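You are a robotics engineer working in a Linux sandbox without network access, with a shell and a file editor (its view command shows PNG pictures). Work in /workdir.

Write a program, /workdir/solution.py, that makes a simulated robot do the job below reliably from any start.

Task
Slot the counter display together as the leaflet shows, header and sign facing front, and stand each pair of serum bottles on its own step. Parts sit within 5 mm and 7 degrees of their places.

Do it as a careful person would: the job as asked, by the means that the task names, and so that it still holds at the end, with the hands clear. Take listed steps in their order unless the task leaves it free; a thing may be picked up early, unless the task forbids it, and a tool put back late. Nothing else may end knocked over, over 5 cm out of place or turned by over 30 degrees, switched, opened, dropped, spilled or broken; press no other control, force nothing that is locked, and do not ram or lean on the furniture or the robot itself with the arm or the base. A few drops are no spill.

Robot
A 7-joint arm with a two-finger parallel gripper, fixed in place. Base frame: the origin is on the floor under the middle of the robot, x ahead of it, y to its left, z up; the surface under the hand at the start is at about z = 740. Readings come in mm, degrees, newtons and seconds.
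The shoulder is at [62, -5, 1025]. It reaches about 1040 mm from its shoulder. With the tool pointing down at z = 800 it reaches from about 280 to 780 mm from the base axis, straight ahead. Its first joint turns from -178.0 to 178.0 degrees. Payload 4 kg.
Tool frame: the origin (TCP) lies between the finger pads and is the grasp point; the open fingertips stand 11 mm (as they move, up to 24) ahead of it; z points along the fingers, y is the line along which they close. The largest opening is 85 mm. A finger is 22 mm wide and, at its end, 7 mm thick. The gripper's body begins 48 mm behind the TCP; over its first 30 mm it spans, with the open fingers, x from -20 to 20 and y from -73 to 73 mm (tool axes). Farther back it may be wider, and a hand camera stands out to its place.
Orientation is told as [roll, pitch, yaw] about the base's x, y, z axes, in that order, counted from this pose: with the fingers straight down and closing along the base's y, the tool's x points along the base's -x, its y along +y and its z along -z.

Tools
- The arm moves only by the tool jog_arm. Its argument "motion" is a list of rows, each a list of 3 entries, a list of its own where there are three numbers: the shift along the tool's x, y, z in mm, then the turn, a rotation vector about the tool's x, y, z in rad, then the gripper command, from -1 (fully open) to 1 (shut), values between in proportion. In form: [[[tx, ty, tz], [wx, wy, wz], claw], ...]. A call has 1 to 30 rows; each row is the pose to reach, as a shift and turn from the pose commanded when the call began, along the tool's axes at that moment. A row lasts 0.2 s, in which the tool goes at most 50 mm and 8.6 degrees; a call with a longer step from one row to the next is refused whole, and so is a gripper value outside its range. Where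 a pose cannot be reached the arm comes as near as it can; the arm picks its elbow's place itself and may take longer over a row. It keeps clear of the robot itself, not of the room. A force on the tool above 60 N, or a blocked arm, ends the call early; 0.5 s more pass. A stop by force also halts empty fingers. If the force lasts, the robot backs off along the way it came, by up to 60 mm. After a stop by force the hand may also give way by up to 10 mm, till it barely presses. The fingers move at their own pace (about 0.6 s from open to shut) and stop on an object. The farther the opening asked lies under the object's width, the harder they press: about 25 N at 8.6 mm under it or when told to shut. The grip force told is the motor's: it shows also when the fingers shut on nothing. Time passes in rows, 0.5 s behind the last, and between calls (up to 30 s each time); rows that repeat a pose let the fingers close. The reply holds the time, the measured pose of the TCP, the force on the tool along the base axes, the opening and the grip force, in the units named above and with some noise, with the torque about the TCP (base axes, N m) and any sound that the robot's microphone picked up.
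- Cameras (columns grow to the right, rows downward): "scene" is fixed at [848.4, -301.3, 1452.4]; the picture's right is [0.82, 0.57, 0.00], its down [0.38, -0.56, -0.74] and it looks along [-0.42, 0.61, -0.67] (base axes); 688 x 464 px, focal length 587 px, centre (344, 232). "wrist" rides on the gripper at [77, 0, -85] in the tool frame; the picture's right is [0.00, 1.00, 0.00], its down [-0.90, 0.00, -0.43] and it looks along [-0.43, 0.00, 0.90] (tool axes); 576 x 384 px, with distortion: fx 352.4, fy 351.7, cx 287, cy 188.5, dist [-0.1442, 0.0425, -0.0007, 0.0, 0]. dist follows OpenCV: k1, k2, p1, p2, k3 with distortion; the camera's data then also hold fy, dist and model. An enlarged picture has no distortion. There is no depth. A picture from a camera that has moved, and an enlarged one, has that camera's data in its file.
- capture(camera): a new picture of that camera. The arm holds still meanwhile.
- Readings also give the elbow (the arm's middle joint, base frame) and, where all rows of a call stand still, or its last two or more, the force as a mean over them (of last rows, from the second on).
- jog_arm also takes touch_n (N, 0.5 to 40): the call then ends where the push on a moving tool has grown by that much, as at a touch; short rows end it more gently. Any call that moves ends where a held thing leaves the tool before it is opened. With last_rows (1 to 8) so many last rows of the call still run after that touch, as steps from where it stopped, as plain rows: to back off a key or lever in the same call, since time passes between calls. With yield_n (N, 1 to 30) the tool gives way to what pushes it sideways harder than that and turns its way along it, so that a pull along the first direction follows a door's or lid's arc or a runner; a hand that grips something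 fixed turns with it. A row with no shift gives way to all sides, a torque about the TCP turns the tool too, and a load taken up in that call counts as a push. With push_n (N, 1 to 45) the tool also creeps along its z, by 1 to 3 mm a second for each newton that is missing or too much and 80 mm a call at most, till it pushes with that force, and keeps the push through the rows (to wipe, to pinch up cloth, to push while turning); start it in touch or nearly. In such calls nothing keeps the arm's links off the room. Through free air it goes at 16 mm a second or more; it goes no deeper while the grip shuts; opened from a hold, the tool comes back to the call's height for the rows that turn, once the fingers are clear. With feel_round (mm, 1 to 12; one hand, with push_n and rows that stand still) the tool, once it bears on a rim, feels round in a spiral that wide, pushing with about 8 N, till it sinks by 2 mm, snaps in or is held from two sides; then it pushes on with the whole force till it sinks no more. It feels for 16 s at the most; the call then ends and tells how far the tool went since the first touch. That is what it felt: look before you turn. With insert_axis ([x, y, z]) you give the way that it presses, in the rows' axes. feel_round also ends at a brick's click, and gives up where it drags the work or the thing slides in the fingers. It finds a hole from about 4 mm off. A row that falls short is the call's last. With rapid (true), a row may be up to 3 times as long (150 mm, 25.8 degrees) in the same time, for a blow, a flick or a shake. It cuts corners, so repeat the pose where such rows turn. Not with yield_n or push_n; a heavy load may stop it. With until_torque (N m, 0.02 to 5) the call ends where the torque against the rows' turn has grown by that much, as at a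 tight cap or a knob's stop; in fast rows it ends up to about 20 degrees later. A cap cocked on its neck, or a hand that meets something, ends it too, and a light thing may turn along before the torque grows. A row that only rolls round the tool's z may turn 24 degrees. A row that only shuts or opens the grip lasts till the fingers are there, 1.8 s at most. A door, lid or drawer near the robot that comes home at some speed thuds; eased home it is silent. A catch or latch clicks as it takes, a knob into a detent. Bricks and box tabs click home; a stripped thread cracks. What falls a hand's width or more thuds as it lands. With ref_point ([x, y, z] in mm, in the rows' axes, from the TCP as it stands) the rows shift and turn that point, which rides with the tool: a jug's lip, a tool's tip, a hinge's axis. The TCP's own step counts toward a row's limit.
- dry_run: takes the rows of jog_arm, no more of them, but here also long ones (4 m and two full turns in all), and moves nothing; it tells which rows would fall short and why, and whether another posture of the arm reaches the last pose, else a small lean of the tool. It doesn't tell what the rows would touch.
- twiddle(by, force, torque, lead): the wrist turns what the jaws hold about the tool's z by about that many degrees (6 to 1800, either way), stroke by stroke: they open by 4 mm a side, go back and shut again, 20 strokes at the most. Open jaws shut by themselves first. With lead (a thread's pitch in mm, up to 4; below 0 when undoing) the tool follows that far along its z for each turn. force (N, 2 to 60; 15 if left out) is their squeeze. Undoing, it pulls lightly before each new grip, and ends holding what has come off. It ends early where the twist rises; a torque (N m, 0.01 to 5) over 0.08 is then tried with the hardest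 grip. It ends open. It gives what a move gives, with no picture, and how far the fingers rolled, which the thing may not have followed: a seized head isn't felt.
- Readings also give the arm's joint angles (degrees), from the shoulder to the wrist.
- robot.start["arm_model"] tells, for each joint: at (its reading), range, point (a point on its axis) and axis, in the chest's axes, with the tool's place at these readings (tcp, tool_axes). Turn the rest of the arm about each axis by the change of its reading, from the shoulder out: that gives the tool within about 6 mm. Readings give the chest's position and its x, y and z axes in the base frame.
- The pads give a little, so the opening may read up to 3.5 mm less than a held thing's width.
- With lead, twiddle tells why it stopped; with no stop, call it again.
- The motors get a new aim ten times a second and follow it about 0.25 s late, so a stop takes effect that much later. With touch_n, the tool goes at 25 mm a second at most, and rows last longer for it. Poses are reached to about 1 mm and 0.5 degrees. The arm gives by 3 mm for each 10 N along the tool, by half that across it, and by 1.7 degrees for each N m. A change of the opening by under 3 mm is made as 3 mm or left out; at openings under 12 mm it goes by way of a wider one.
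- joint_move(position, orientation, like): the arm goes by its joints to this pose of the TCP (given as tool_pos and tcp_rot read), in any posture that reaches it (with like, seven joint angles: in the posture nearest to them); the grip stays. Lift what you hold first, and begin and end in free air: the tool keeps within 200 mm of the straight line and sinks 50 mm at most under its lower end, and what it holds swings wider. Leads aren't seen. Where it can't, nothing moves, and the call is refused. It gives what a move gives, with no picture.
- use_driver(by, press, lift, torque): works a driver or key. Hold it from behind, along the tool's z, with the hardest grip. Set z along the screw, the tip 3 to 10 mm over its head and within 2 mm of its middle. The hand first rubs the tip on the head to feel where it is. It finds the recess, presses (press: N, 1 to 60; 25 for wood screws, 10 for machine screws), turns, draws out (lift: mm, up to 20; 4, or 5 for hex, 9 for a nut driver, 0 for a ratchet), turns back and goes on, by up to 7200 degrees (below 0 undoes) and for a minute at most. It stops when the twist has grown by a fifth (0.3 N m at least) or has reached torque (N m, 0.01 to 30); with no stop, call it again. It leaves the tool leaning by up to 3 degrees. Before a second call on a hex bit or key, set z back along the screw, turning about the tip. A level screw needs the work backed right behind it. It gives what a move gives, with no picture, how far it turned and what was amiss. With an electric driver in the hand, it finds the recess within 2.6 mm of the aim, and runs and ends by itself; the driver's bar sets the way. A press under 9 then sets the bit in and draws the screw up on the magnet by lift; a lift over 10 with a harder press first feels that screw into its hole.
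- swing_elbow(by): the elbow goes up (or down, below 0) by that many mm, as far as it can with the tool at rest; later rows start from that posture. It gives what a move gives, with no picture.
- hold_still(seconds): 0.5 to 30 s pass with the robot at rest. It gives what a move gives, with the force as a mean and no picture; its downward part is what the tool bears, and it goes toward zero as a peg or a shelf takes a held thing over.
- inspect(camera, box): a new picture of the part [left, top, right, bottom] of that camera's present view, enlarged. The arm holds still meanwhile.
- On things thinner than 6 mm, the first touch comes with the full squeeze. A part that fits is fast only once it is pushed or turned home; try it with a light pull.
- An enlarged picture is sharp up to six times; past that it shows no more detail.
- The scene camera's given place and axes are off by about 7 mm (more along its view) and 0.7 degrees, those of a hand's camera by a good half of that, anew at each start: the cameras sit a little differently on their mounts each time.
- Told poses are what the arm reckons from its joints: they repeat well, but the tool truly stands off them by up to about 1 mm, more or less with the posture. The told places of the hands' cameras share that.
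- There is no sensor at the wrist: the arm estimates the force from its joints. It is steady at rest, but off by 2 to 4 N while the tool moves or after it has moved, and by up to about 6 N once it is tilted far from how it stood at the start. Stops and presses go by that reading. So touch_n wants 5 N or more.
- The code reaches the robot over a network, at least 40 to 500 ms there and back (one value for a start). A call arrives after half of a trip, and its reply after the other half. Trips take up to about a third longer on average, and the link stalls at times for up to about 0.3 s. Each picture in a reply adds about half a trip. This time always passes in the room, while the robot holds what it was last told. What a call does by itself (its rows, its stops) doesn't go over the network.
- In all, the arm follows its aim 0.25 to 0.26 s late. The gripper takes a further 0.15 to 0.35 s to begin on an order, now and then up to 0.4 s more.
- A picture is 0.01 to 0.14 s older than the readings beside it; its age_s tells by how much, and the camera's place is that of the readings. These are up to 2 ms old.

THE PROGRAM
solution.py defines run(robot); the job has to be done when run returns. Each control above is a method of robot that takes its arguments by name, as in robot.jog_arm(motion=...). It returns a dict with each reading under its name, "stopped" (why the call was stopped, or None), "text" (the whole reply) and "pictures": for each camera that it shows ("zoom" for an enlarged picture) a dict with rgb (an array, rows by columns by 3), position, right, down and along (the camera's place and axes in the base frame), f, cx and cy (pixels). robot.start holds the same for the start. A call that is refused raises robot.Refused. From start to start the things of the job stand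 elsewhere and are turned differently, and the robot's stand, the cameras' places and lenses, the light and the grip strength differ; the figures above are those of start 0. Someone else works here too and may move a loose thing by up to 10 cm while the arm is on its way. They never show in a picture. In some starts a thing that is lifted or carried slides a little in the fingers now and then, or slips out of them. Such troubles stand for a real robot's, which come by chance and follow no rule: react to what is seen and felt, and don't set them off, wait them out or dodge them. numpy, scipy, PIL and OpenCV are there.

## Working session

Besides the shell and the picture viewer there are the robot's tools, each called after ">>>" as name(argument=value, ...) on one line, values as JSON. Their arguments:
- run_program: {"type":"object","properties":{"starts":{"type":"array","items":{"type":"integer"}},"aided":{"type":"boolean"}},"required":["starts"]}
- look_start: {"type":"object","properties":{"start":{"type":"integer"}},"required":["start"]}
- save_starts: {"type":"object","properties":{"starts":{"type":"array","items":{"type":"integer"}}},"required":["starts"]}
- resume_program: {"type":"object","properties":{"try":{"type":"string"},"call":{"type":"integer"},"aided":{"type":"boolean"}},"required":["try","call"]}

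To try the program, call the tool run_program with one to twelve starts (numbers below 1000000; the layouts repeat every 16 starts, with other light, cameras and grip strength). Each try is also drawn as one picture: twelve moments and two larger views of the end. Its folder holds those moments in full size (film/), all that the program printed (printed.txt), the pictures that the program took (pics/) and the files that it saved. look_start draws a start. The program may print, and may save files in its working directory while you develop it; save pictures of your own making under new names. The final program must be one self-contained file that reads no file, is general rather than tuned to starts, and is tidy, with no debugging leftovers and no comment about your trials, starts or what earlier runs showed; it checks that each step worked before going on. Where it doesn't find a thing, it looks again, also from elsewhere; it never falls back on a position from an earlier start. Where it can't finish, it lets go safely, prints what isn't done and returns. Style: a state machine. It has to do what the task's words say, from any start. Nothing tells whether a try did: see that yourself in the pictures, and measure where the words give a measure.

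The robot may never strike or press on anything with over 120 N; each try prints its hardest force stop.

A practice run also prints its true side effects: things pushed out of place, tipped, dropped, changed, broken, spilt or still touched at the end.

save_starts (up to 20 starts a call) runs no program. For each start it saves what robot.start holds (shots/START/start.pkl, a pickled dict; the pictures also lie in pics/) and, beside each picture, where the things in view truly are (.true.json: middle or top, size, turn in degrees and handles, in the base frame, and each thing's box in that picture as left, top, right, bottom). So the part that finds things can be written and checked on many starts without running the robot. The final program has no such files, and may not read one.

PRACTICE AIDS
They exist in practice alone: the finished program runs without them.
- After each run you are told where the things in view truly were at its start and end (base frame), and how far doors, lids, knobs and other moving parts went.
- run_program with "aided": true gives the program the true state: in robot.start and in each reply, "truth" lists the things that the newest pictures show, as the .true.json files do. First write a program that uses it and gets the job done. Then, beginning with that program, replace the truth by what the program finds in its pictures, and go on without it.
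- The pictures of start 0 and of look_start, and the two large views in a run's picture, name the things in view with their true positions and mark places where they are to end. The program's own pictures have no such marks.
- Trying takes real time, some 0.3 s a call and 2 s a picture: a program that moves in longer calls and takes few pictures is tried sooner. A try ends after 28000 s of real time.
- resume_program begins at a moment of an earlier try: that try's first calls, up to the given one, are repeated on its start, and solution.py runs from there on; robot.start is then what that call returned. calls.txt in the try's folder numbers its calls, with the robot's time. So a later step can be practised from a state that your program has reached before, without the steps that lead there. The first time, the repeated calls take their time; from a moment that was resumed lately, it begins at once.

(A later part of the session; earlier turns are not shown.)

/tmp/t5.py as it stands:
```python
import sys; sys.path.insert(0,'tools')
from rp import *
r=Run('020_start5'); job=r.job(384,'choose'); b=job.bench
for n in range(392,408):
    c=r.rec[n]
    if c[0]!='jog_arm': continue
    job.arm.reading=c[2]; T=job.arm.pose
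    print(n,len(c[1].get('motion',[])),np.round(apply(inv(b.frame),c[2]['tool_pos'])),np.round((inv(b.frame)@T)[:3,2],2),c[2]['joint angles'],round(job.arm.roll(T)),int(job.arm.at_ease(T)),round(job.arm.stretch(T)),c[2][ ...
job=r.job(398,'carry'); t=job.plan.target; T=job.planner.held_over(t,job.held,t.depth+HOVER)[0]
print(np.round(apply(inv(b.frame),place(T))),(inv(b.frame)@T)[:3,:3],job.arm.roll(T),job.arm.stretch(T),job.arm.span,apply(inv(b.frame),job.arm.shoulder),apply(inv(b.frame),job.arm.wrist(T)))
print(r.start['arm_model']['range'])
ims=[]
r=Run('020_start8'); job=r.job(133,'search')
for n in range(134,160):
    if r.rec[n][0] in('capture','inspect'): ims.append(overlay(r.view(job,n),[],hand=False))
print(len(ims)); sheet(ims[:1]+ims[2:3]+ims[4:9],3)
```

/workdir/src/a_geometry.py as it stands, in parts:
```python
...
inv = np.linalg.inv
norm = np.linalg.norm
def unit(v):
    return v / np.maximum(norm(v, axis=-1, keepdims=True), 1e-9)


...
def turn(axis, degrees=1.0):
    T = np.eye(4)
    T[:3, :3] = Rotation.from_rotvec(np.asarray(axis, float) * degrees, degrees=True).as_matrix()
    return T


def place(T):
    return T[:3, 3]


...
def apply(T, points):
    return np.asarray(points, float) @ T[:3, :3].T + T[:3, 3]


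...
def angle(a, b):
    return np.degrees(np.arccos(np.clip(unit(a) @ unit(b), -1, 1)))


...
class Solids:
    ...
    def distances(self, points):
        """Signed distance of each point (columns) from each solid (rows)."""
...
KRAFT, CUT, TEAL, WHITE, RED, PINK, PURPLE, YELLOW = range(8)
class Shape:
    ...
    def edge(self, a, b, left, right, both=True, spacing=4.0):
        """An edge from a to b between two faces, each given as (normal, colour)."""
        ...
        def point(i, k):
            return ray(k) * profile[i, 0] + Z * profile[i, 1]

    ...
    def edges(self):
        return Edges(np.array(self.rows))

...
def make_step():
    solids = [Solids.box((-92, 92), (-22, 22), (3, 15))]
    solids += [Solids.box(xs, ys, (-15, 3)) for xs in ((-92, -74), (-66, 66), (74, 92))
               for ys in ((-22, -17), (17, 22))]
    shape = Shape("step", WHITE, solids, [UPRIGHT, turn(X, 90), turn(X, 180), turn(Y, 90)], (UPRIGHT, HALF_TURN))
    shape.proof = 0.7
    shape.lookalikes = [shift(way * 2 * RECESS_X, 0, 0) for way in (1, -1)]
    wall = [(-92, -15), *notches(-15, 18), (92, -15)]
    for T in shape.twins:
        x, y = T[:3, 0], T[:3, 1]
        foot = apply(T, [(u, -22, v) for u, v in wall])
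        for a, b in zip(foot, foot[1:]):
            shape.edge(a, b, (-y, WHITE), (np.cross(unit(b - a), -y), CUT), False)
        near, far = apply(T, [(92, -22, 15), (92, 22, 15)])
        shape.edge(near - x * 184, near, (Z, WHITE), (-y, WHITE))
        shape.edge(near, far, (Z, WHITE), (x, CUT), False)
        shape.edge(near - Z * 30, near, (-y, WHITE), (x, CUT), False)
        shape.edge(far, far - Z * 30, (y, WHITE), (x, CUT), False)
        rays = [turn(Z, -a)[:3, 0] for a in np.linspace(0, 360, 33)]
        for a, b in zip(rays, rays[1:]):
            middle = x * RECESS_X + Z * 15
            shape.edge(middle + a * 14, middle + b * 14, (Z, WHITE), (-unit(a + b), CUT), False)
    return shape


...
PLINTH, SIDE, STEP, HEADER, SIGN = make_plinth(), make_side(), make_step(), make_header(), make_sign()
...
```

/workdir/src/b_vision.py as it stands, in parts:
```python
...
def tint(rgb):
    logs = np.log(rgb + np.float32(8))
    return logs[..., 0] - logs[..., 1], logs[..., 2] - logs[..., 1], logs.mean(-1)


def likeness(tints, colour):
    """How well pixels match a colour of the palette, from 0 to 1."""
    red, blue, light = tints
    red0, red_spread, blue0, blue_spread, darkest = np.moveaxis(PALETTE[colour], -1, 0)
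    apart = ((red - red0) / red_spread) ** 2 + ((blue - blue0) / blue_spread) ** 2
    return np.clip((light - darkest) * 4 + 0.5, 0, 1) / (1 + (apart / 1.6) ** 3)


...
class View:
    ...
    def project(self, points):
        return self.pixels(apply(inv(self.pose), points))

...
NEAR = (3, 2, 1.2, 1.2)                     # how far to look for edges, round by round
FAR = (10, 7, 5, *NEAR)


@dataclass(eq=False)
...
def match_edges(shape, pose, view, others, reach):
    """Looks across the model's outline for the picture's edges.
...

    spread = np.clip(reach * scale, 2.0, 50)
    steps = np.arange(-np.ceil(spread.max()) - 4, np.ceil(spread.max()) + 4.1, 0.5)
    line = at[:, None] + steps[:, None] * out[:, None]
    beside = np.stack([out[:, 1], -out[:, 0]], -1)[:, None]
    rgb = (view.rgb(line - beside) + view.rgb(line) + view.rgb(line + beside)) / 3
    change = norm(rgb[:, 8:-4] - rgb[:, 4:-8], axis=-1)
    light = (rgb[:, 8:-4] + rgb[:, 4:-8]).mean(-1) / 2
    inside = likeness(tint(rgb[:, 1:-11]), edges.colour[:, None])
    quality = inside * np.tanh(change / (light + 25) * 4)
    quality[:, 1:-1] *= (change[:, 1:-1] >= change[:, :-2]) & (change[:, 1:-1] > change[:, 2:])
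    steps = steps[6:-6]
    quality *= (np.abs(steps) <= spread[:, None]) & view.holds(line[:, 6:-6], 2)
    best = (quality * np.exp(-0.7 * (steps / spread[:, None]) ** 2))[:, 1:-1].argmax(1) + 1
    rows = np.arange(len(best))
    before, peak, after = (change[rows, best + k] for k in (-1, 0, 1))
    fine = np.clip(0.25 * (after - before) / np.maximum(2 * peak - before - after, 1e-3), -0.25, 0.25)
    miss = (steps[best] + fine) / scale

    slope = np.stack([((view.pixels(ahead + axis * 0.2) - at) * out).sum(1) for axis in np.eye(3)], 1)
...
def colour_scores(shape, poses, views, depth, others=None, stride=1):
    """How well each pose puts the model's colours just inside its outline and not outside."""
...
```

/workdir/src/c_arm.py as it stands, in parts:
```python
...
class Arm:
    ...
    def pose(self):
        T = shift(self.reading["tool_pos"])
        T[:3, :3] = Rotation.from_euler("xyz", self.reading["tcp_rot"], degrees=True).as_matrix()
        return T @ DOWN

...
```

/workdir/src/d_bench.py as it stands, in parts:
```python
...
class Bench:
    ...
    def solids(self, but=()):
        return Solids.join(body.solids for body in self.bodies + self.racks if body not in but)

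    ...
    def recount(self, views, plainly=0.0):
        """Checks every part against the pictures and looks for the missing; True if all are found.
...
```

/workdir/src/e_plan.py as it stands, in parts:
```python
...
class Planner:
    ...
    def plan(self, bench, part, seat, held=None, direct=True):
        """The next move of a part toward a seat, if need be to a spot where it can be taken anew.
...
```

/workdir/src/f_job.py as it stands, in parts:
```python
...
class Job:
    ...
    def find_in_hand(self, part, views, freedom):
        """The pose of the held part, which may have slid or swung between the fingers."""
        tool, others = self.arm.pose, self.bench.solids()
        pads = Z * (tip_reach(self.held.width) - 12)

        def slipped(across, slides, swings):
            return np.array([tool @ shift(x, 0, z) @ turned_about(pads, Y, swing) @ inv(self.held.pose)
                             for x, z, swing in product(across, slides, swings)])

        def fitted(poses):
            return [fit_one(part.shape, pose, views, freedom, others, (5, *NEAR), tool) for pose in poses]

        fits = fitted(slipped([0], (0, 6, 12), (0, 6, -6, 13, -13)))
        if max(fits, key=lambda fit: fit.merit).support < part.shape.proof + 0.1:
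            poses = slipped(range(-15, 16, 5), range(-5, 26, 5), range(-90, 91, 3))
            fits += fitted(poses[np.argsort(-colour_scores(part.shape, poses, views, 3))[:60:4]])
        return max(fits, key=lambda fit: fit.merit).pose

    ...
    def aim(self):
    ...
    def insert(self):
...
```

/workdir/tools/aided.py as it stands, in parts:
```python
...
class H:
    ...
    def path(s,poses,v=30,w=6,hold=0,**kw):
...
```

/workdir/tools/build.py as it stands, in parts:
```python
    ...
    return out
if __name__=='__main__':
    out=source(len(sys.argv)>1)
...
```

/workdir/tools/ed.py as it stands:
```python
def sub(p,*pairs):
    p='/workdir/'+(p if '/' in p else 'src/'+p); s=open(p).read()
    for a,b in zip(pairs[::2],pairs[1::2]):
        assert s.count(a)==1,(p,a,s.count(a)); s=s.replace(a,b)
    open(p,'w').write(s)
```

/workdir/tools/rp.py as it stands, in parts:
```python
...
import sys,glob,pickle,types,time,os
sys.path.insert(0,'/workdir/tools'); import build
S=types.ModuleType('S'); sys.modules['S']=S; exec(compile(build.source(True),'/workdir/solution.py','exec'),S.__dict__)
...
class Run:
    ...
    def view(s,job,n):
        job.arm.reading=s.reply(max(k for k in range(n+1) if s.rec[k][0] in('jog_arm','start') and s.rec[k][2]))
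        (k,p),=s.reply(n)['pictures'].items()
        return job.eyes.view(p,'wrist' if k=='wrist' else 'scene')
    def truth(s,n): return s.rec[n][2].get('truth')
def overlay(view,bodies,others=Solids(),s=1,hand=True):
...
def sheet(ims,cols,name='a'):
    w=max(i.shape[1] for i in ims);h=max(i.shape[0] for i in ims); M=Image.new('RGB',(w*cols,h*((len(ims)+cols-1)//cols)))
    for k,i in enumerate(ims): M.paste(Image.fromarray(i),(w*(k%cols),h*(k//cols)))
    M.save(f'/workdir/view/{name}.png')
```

View /workdir/view/a.png

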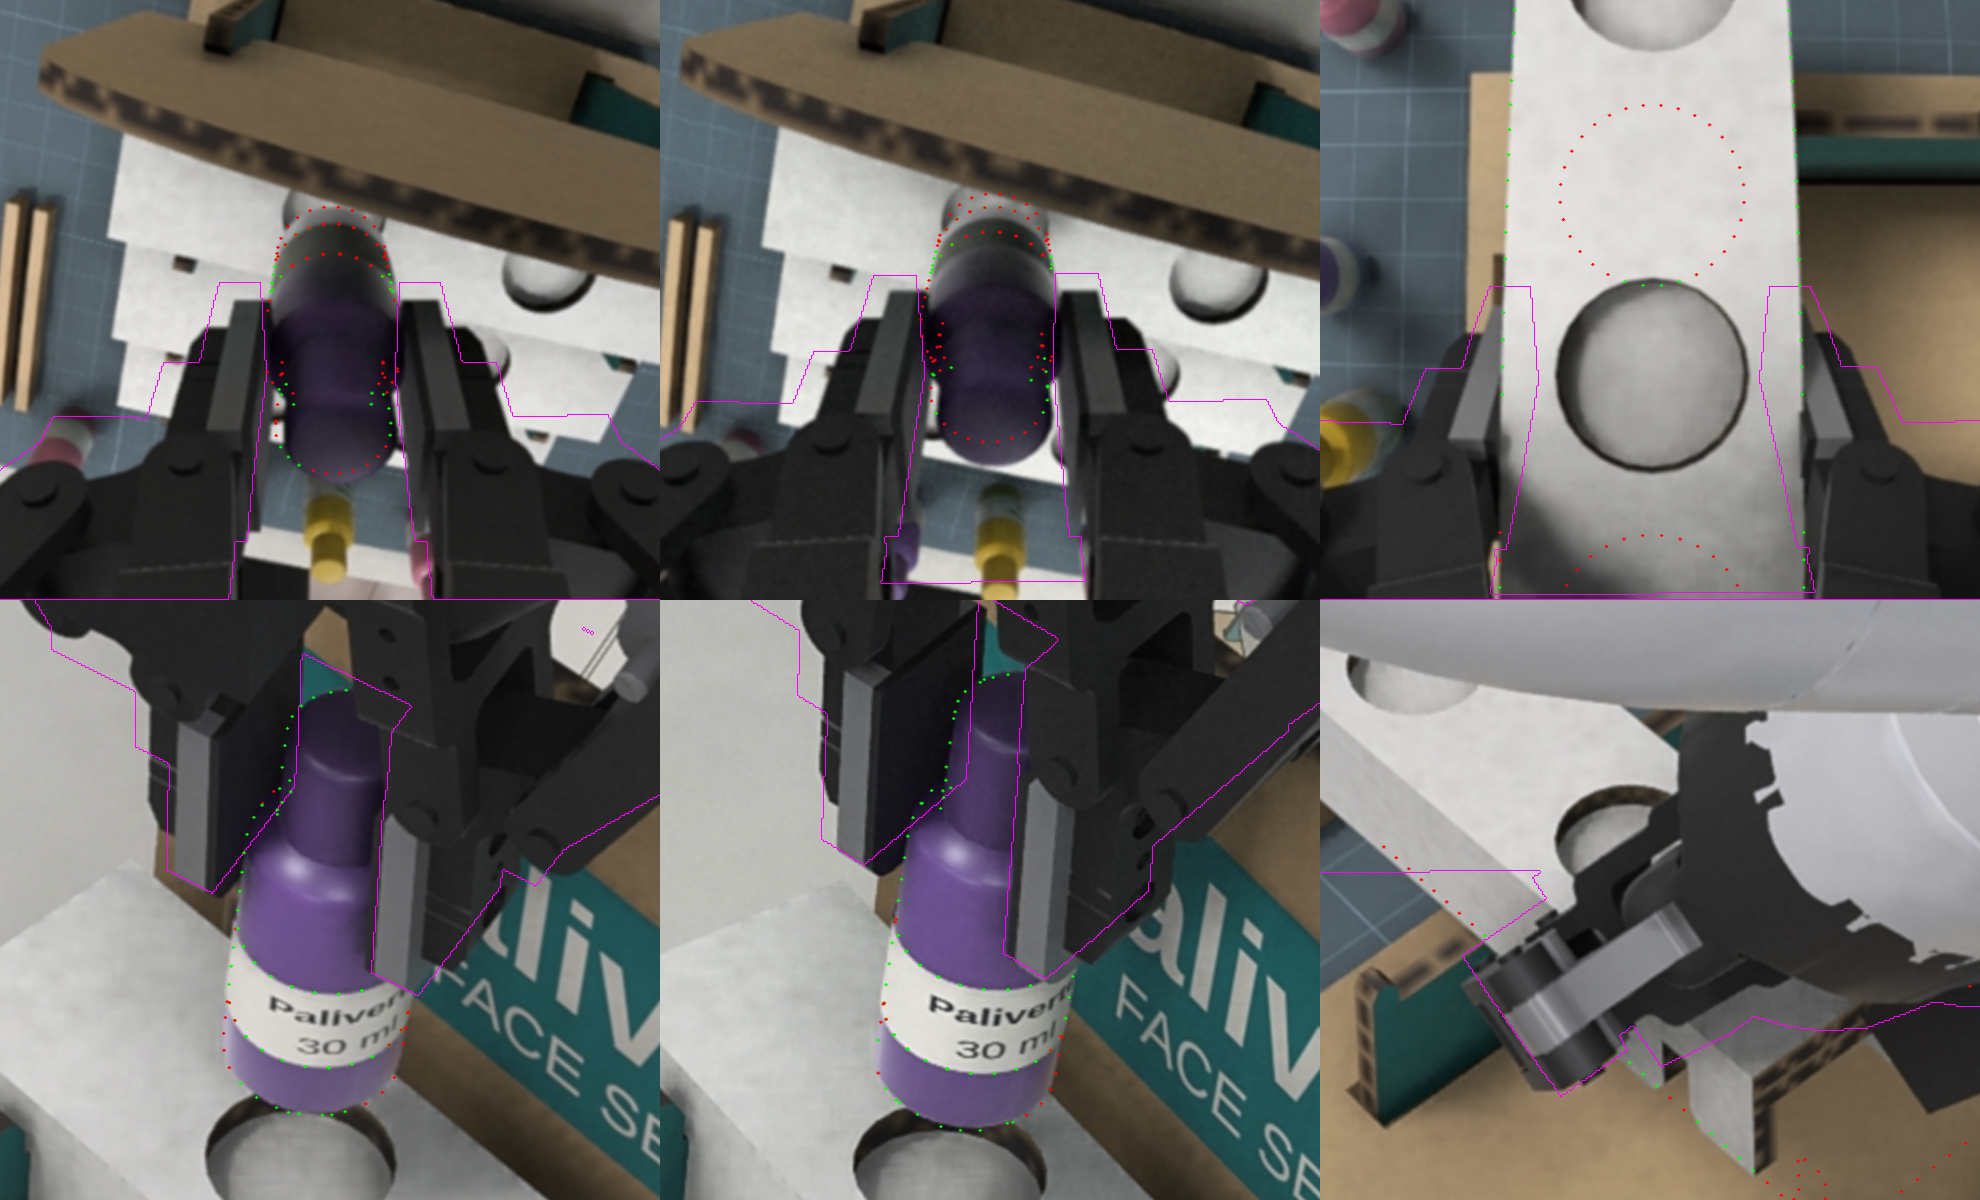

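```bash
cd /workdir && sed -i '4,8d; s/r.job(398,.carry.)/r.job(396,"carry")/' /tmp/t5.py && python /tmp/t5.py
```

```text
[   5. -203.   49.] [[-0.09  0.87 -0.49]
 [ 0.15  0.5   0.85]
 [ 0.98 -0.   -0.17]] 61.894070706212425 272.99702457457903 728.2123638082039 [  -7.17 -595.49  277.65] [ 157.58 -466.48  102.32]
[[-175.0, 175.0], [-126.0, 126.0], [-175.0, 175.0], [2.0, 145.0], [-175.0, 175.0], [-117.0, 117.0], [-175.0, 175.0]]
10
```

View /workdir/view/a.png

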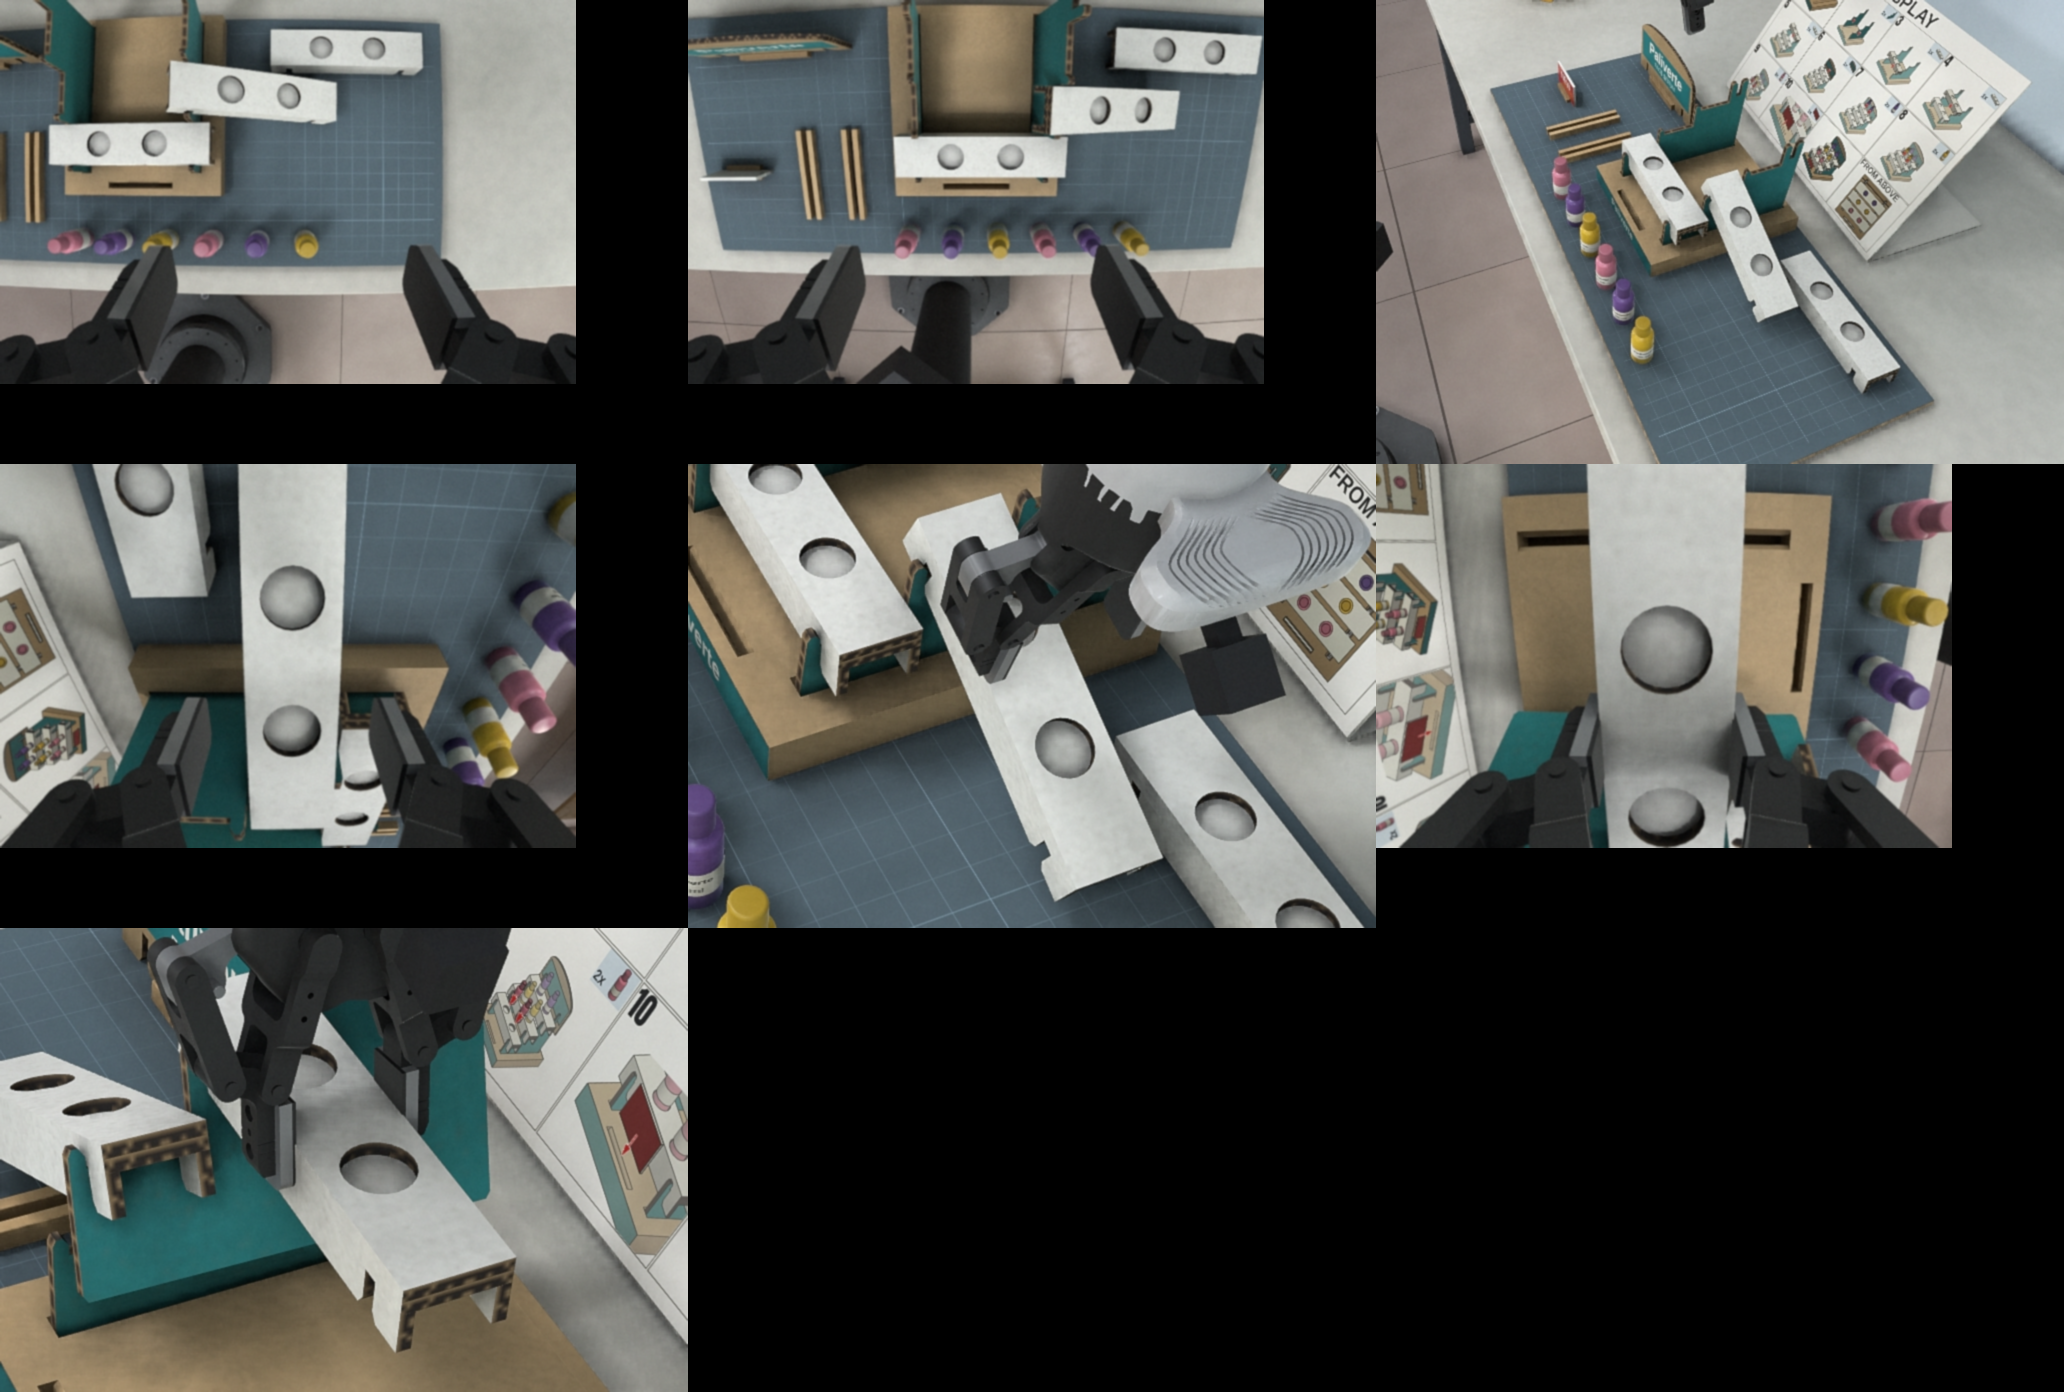

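```bash
cd /workdir && cat > tools/bench_hand.py <<'E'
"""In-hand fit errors (relative to the plinth's error) over recorded aim states."""
import sys; sys.path.insert(0,'/workdir/tools')
from rp import *
from multiprocessing import Pool
R45=turn(Z,45)[:3,:3]
def one(d):
    r=Run(d); out=[]
    for call,st,_ in r.snaps:
        if st!='aim' or call+2>=len(r.rec) or r.rec[call+1][0]!='capture': continue
        job=r.job(call,'aim'); part=job.plan.part; b=job.bench
        if len(sys.argv)>1 and sys.argv[1] not in part.shape.name: continue
        T=r.truth(call+2) or []
        prior=job.arm.pose@inv(job.held.pose)
        tr=min([t for t in T if part.shape.name.split()[-1] in t['name']],key=lambda t:norm(t['centre']-place(prior)),default=None)
        pl=[t for t in T if 'plinth' in t['name']]
        if tr is None or not pl or norm(tr['centre']-place(prior))>70: continue
        job.replan=lambda *a,**k:None; b.relocate=lambda v:None; job.look_from=lambda *a:None; job.board_zooms=lambda:[]
        t=time.time()
        try: job.aim()
        except Exception as e: print(d,call,repr(e)); continue
        base=place(b.plinth.pose)-pl[0]['centre']
        out.append((d,call,part.shape.name,R45@(place(prior)-tr['centre']-base),R45@(place(part.pose)-tr['centre']-base),angle(part.pose[:3,2],Z)-tr['tilt'],time.time()-t))
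    return out
if __name__=='__main__':
    ds=[os.path.basename(d) for p in (sys.argv[2] if len(sys.argv)>2 else '016,019,020').split(',') for d in sorted(glob.glob(f'/workdir/runs/{p}_*'))]
    rows=sum(Pool(2).map(one,ds,1),[])
    for nm in sorted({r[2] for r in rows}):
        E=np.array([r[4] for r in rows if r[2]==nm]); Pp=np.array([r[3] for r in rows if r[2]==nm]); mad=lambda A:1.48*np.median(abs(A-np.median(A,0)),0)
        print(nm.ljust(14),len(E),'med',np.median(E,0),'sd',mad(E),'| prior med',np.median(Pp,0),'sd',mad(Pp),'t %.1f'%np.mean([r[6] for r in rows if r[2]==nm]))
        for r in rows:
            if r[2]==nm and (norm(r[4]-np.median(E,0))>2.6 or abs(r[5])>3): print('     ',r[0],r[1],'prior',r[3],'fit',r[4],'%.0f'%r[5])
E
OMP_NUM_THREADS=1 OPENBLAS_NUM_THREADS=1 python tools/bench_hand.py "" 2>&1 | tail -50
```

```text
020_start8 190 Stuck('too many looks for the plinth')
header         19 med [-0.18  0.24 -0.51] sd [0.76 0.56 0.74] | prior med [ 0.09 -0.5  -0.32] sd [1.05 1.3  1.38] t 1.4
      019_start115 156 prior [ 0.96  1.64 -0.64] fit [-2.21  1.51 -2.43] -0
pink bottle    30 med [-0.13 -0.25 -1.47] sd [0.49 0.35 0.63] | prior med [-0.47  0.11 -1.41] sd [1.28 0.73 0.6 ] t 1.1
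purple bottle  36 med [-0.04 -1.01 -1.23] sd [0.88 1.29 0.77] | prior med [-0.44 -0.85 -1.33] sd [1.36 0.85 0.86] t 1.1
      016_start115 198 prior [-1.84  1.56 -0.96] fit [-1.57  1.06 -3.63] -1
      016_start115 221 prior [-1.97 -0.58 -1.91] fit [-1.95  0.28 -2.66] -1
      019_start115 182 prior [-3.13 -0.3  -0.64] fit [-3.9   1.44 -4.22] -0
      019_start115 206 prior [-2.38 -0.93 -1.48] fit [-2.74 -0.08 -2.26] -0
      019_start121 201 prior [-0.26  0.58 -2.1 ] fit [ 2.02  0.84 -2.08] 0
      020_start3 313 prior [-0.68 -0.61  0.13] fit [-2.47  2.15 -4.74] -0
side           44 med [-0.1  -0.27  1.31] sd [0.9  0.45 0.54] | prior med [-0.17 -0.19  0.42] sd [1.29 1.3  0.97] t 1.3
sign           20 med [-0.25  0.17  0.08] sd [0.6  0.47 0.33] | prior med [-0.06  0.19  0.31] sd [0.88 1.   2.06] t 0.8
step           79 med [-0.12  0.12  0.06] sd [0.51 0.36 0.35] | prior med [0.08 0.13 0.43] sd [0.88 1.15 0.75] t 1.2
      019_start122 130 prior [0.67 2.21 9.28] fit [-0.32  1.19 -0.46] -6
      019_start4 129 prior [ 0.17 -1.44  2.14] fit [-0.27  0.25 -0.45] -4
      020_start3 158 prior [54.2   0.12 -7.56] fit [37.67 -0.21  3.65] -1
      020_start3 161 prior [37.09  1.05  0.16] fit [25.68  0.58  0.  ] -1
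yellow bottle  32 med [-0.15 -0.49 -1.35] sd [0.61 0.9  0.38] | prior med [-0.1  -0.57 -0.99] sd [1.68 0.97 0.73] t 1.2
```

```bash
cd /workdir && cat > /tmp/t6.py <<'E'
import sys; sys.path.insert(0,'tools')
from rp import *
ims=[]
for name,call in (('020_start3',313),('019_start115',182),('016_start115',221),('019_start121',201)):
    r=Run(name); job=r.job(call,'aim'); part=job.plan.part; b=job.bench
    v=r.view(job,call+1); tool=job.arm.pose; part.pose=tool@inv(job.held.pose)
    e=unit(apply(inv(part.pose),v.eye)*[1,1,0])
    for rr,z in ((0,34),(9,25),(13,3),(13,-13),(13,-27)):
        rgb=v.rgb(v.project(apply(part.pose,[e*rr+Z*z])))[0]; t=tint(rgb); print(z,np.round(rgb),np.round(t,2),round(float(likeness(t,WHITE if z==-13 else PURPLE)),2),end=' | ')
    print()
    v.image=v.image*2
    v.camera.gains=v.camera.gains*1
    big=overlay(v,[],s=4,hand=False); v.image=v.image/2
    m=match_edges(part.shape,part.pose,v,b.solids(),3)
    for p,miss,q in zip(v.project(m[0]),m[2],m[4]): cv2.circle(big,tuple(np.round((p+.5)*4-.5).astype(int)),2,(0,255,0) if q>.25 else (255,0,0),-1)
    c=v.project(place(part.pose))*4; x0=int(c[0]-240); y0=int(np.clip(c[1]-300,0,big.shape[0]-760)); ims.append(big[y0:y0+760,x0:x0+480])
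sheet(ims,4)
E
python /tmp/t6.py
```

```text
34 [40. 35. 46.] [0.09 0.22 3.88] 0.29 | 25 [35. 28. 44.] [0.19 0.38 3.76] 1.0 | 3 [29. 28. 32.] [0.04 0.1  3.62] 0.03 | -13 [36. 36. 32.] [-0.   -0.1   3.75] 0.0 | -27 [88. 86. 85.] [ 0.02 -0.01  4.55] 0.01 | 
34 [45. 41. 52.] [0.08 0.21 3.99] 0.2 | 25 [32. 27. 42.] [0.15 0.37 3.72] 0.98 | 3 [33. 32. 36.] [0.02 0.09 3.73] 0.02 | -13 [37. 40. 35.] [-0.08 -0.11  3.81] 0.0 | -27 [102. 102. 101.] [ 0.   -0.01  4.7 ] 0.01 | 
34 [31. 26. 39.] [0.14 0.32 3.69] 0.93 | 25 [21. 18. 27.] [0.1  0.28 3.4 ] 0.5 | 3 [28. 28. 29.] [-0.03  0.01  3.59] 0.01 | -13 [22. 25. 22.] [-0.08 -0.08  3.43] 0.0 | -27 [72. 69. 63.] [ 0.03 -0.08  4.33] 0.01 | 
34 [41. 36. 49.] [0.1  0.25 3.9 ] 0.46 | 25 [30. 23. 38.] [0.18 0.38 3.63] 1.0 | 3 [28. 29. 32.] [-0.02  0.08  3.63] 0.01 | -13 [32. 37. 33.] [-0.12 -0.09  3.73] 0.0 | -27 [58. 50. 40.] [ 0.13 -0.19  4.04] 0.0 | 
```

View /workdir/view/a.png

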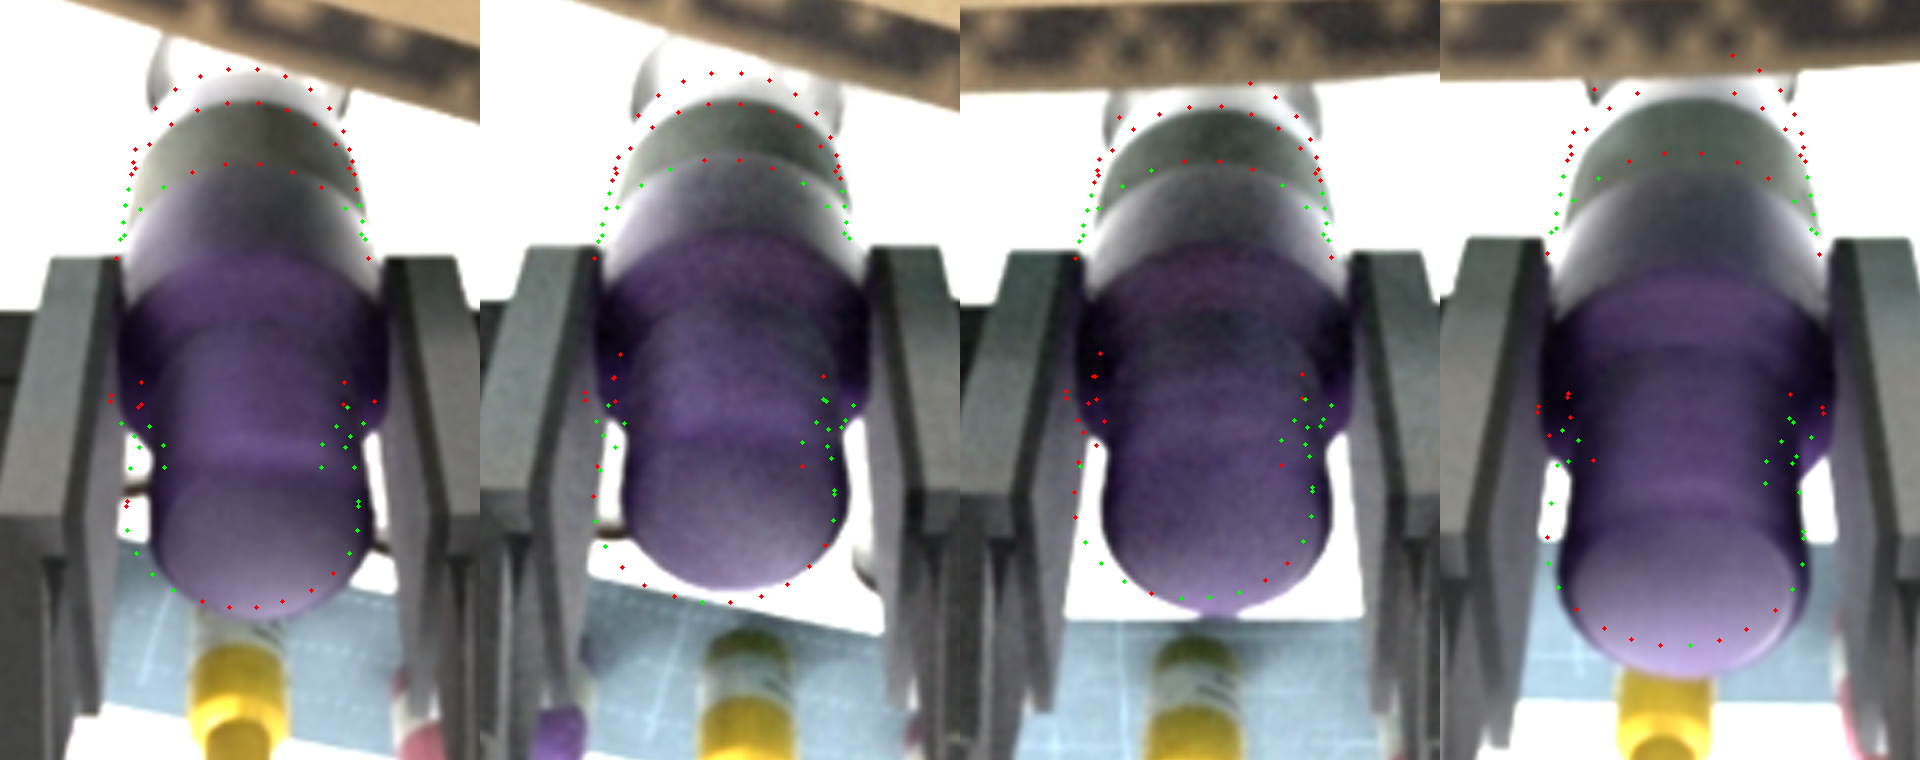

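```bash
cd /workdir && PYTHONPATH=tools python - <<'E'
from ed import sub
sub('b_vision.py',
"""    inside = likeness(tint(rgb[:, 1:-11]), edges.colour[:, None])
""","""    inside = likeness(tint(rgb[:, 1:-11]), edges.colour[:, None])
    if shape.round and view.camera.on_hand and norm(view.eye - place(pose)) < 160:
        inside = np.maximum(inside, GLOSS)
""",
"FAR = (10, 7, 5, *NEAR)\n","FAR = (10, 7, 5, *NEAR)\nGLOSS = 0.7                                 # a bottle seen at a slant mirrors the room and hides its colour\n")
E
for g in 0.45 0.7 1.0; do sed -i "s/^GLOSS = [0-9.]*/GLOSS = $g/" src/b_vision.py; echo G $g; OMP_NUM_THREADS=1 OPENBLAS_NUM_THREADS=1 python tools/bench_hand.py bottle 2>&1 | cut -c1-110; done
```

```text
G 0.45
pink bottle    30 med [-0.19 -0.18 -1.46] sd [0.48 0.41 0.6 ] | prior med [-0.48  0.1  -1.4 ] sd [1.29 0.73 0.
purple bottle  36 med [-0.01 -0.93 -1.11] sd [0.7  0.89 0.46] | prior med [-0.44 -0.85 -1.33] sd [1.35 0.85 0.
      016_start115 198 prior [-1.84  1.56 -0.97] fit [-1.2   0.75 -3.19] -1
      019_start115 182 prior [-3.13 -0.3  -0.66] fit [-2.3   0.09 -2.24] -0
      020_start3 313 prior [-0.68 -0.61  0.14] fit [-1.89  1.39 -3.61] -0
yellow bottle  32 med [-0.18 -0.51 -1.33] sd [0.65 0.82 0.36] | prior med [-0.1  -0.59 -0.98] sd [1.69 0.99 0.
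G 0.7
pink bottle    30 med [-0.21 -0.14 -1.45] sd [0.48 0.43 0.63] | prior med [-0.5   0.11 -1.41] sd [1.33 0.73 0.
purple bottle  36 med [-0.02 -1.   -1.06] sd [0.63 0.95 0.5 ] | prior med [-0.43 -0.86 -1.34] sd [1.35 0.85 0.
      019_start115 182 prior [-3.13 -0.3  -0.67] fit [-2.26  0.09 -2.21] -0
yellow bottle  32 med [-0.21 -0.56 -1.29] sd [0.69 0.87 0.33] | prior med [-0.11 -0.61 -1.01] sd [1.7  0.98 0.
G 1.0
pink bottle    30 med [-0.21 -0.11 -1.44] sd [0.45 0.46 0.58] | prior med [-0.5   0.06 -1.47] sd [1.32 0.73 0.
purple bottle  36 med [-0.03 -0.78 -1.11] sd [0.61 0.96 0.5 ] | prior med [-0.44 -0.86 -1.34] sd [1.34 0.85 0.
yellow bottle  32 med [-0.19 -0.59 -1.26] sd [0.71 0.77 0.37] | prior med [-0.13 -0.62 -1.04] sd [1.69 0.89 0.
```

```bash
cd /workdir && PYTHONPATH=tools python - <<'E'
from ed import sub
sub('b_vision.py',
"""    inside = likeness(tint(rgb[:, 1:-11]), edges.colour[:, None])
    if shape.round and view.camera.on_hand and norm(view.eye - place(pose)) < 160:
        inside = np.maximum(inside, GLOSS)
""","""    # A bottle in the hand is seen at such a slant that its gloss hides its colour.
    glossy = shape.round and view.camera.on_hand and norm(view.eye - place(pose)) < 160
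    inside = 1.0 if glossy else likeness(tint(rgb[:, 1:-11]), edges.colour[:, None])
""",
"GLOSS = 1.0                                 # a bottle seen at a slant mirrors the room and hides its colour\n","")
sub('f_job.py',
"""            poses = slipped(range(-15, 16, 5), range(-5, 26, 5), range(-90, 91, 3))
            fits += fitted(poses[np.argsort(-colour_scores(part.shape, poses, views, 3))[:60:4]])
""","""            poses = slipped(range(-70, 71, 5), range(-30, 61, 5), range(-90, 91, 6))
            poses = poses[part.shape.solids.distances(inv(poses)[:, :3] @ tool @ np.r_[pads, 1]).min(0) < 12]
            fits += fitted(poses[np.argsort(-colour_scores(part.shape, poses, views, 3))[:100:5]])
""")
E
OMP_NUM_THREADS=1 OPENBLAS_NUM_THREADS=1 python tools/bench_hand.py step 020 2>&1 | cut -c1-130
cat > /tmp/t7.py <<'E'
import sys; sys.path.insert(0,'tools')
from rp import *
r=Run('020_start1'); job=r.job(132,'search'); b=job.bench
end=[q[0] for q in r.snaps if q[0]>132][0]
views=[r.view(job,n) for n in range(133,end+1) if r.rec[n][0] in('capture','inspect')]
t=time.time(); print(b.recount(views),time.time()-t)
print([(np.round(apply(inv(b.frame),t['centre'])),t['tilt']) for t in r.truth(end) if 'step' in t['name']])
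sheet([overlay(v,[p for p in b.parts if p.shape is STEP]) for v in views[:2]+views[-2:]],2)
E
python /tmp/t7.py
```

```text
020_start8 190 Stuck('too many looks for the plinth')
step           33 med [0.34 0.16 0.18] sd [0.57 0.51 0.37] | prior med [0.19 0.6  0.33] sd [0.8  0.79 0.67] t 1.2
False 37.87024211883545
[(array([178., -37.,  30.]), 171), (array([-11.,   3.,  89.]), 0), (array([ -8., -50.,  59.]), 0)]
```

View /workdir/view/a.png

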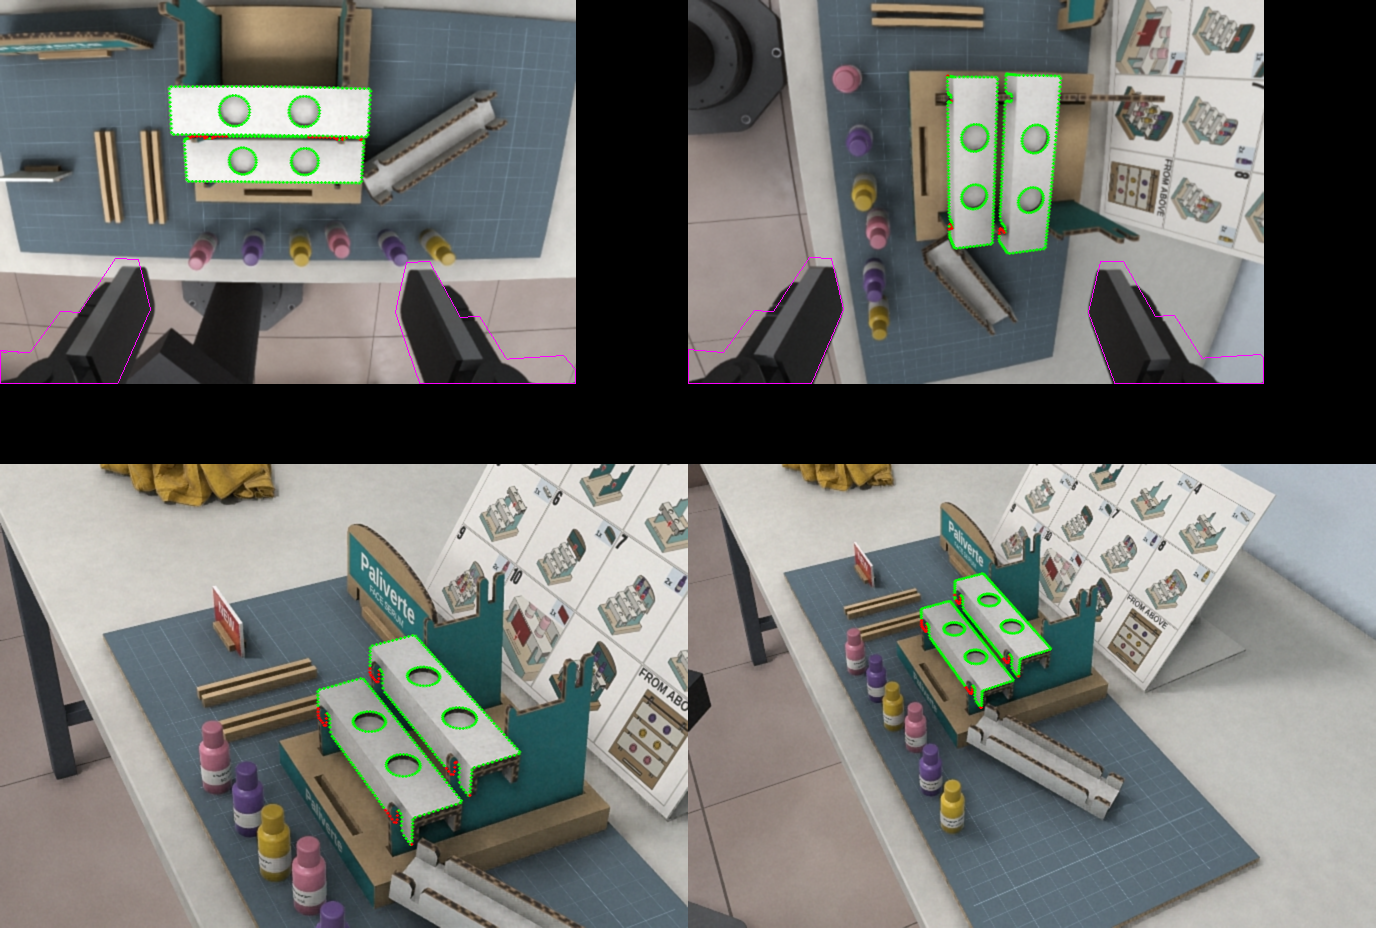

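```bash
cd /workdir && PYTHONPATH=tools python - <<'E'
from ed import sub
sub('a_geometry.py',
"""        foot = apply(T, [(u, -22, v) for u, v in wall])
        for a, b in zip(foot, foot[1:]):
            shape.edge(a, b, (-y, WHITE), (np.cross(unit(b - a), -y), CUT), False)
        near, far = apply(T, [(92, -22, 15), (92, 22, 15)])
        shape.edge(near - x * 184, near, (Z, WHITE), (-y, WHITE))
        shape.edge(near, far, (Z, WHITE), (x, CUT), False)
        shape.edge(near - Z * 30, near, (-y, WHITE), (x, CUT), False)
        shape.edge(far, far - Z * 30, (y, WHITE), (x, CUT), False)
""","""        foot = apply(T, [(u, -22, v) for u, v in wall])
        for a, b in zip(foot, foot[1:]):
            cut = np.cross(unit(b - a), -y), CUT
            shape.edge(a, b, (-y, WHITE), cut, False)
            shape.edge(b + y * 5, a + y * 5, (y, WHITE), cut, False)
        shape.edge(*apply(T, [(-92, -22, 15), (92, -22, 15)]), (Z, WHITE), (-y, WHITE))
        for half, top, order in ((22, 15, 1), (17, 3, -1)):
            end = apply(T, [(92, -half, -15), (92, -half, top), (92, half, top), (92, half, -15)])[::order]
            for a, b in zip(end, end[1:]):
                shape.edge(a, b, (np.cross(x, unit(b - a)), WHITE), (x, CUT), False)
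""")
E
python - <<'E'
import sys; sys.path.insert(0,'/workdir/tools')
from rp import *
e=STEP.edges; m=e.point[:,0]>91.9
print(np.unique(np.c_[e.normal[m],e.along[m]].round(1)+0,axis=0))
E
python /tmp/t7.py
```

```text
[[ 0. -1.  0.  0.  0.  1.]
 [ 0.  0. -1.  0. -1.  0.]
 [ 0.  0.  1.  0.  1.  0.]
 [ 0.  1.  0.  0.  0. -1.]]
True 38.14550232887268
[(array([178., -37.,  30.]), 171), (array([-11.,   3.,  89.]), 0), (array([ -8., -50.,  59.]), 0)]
```

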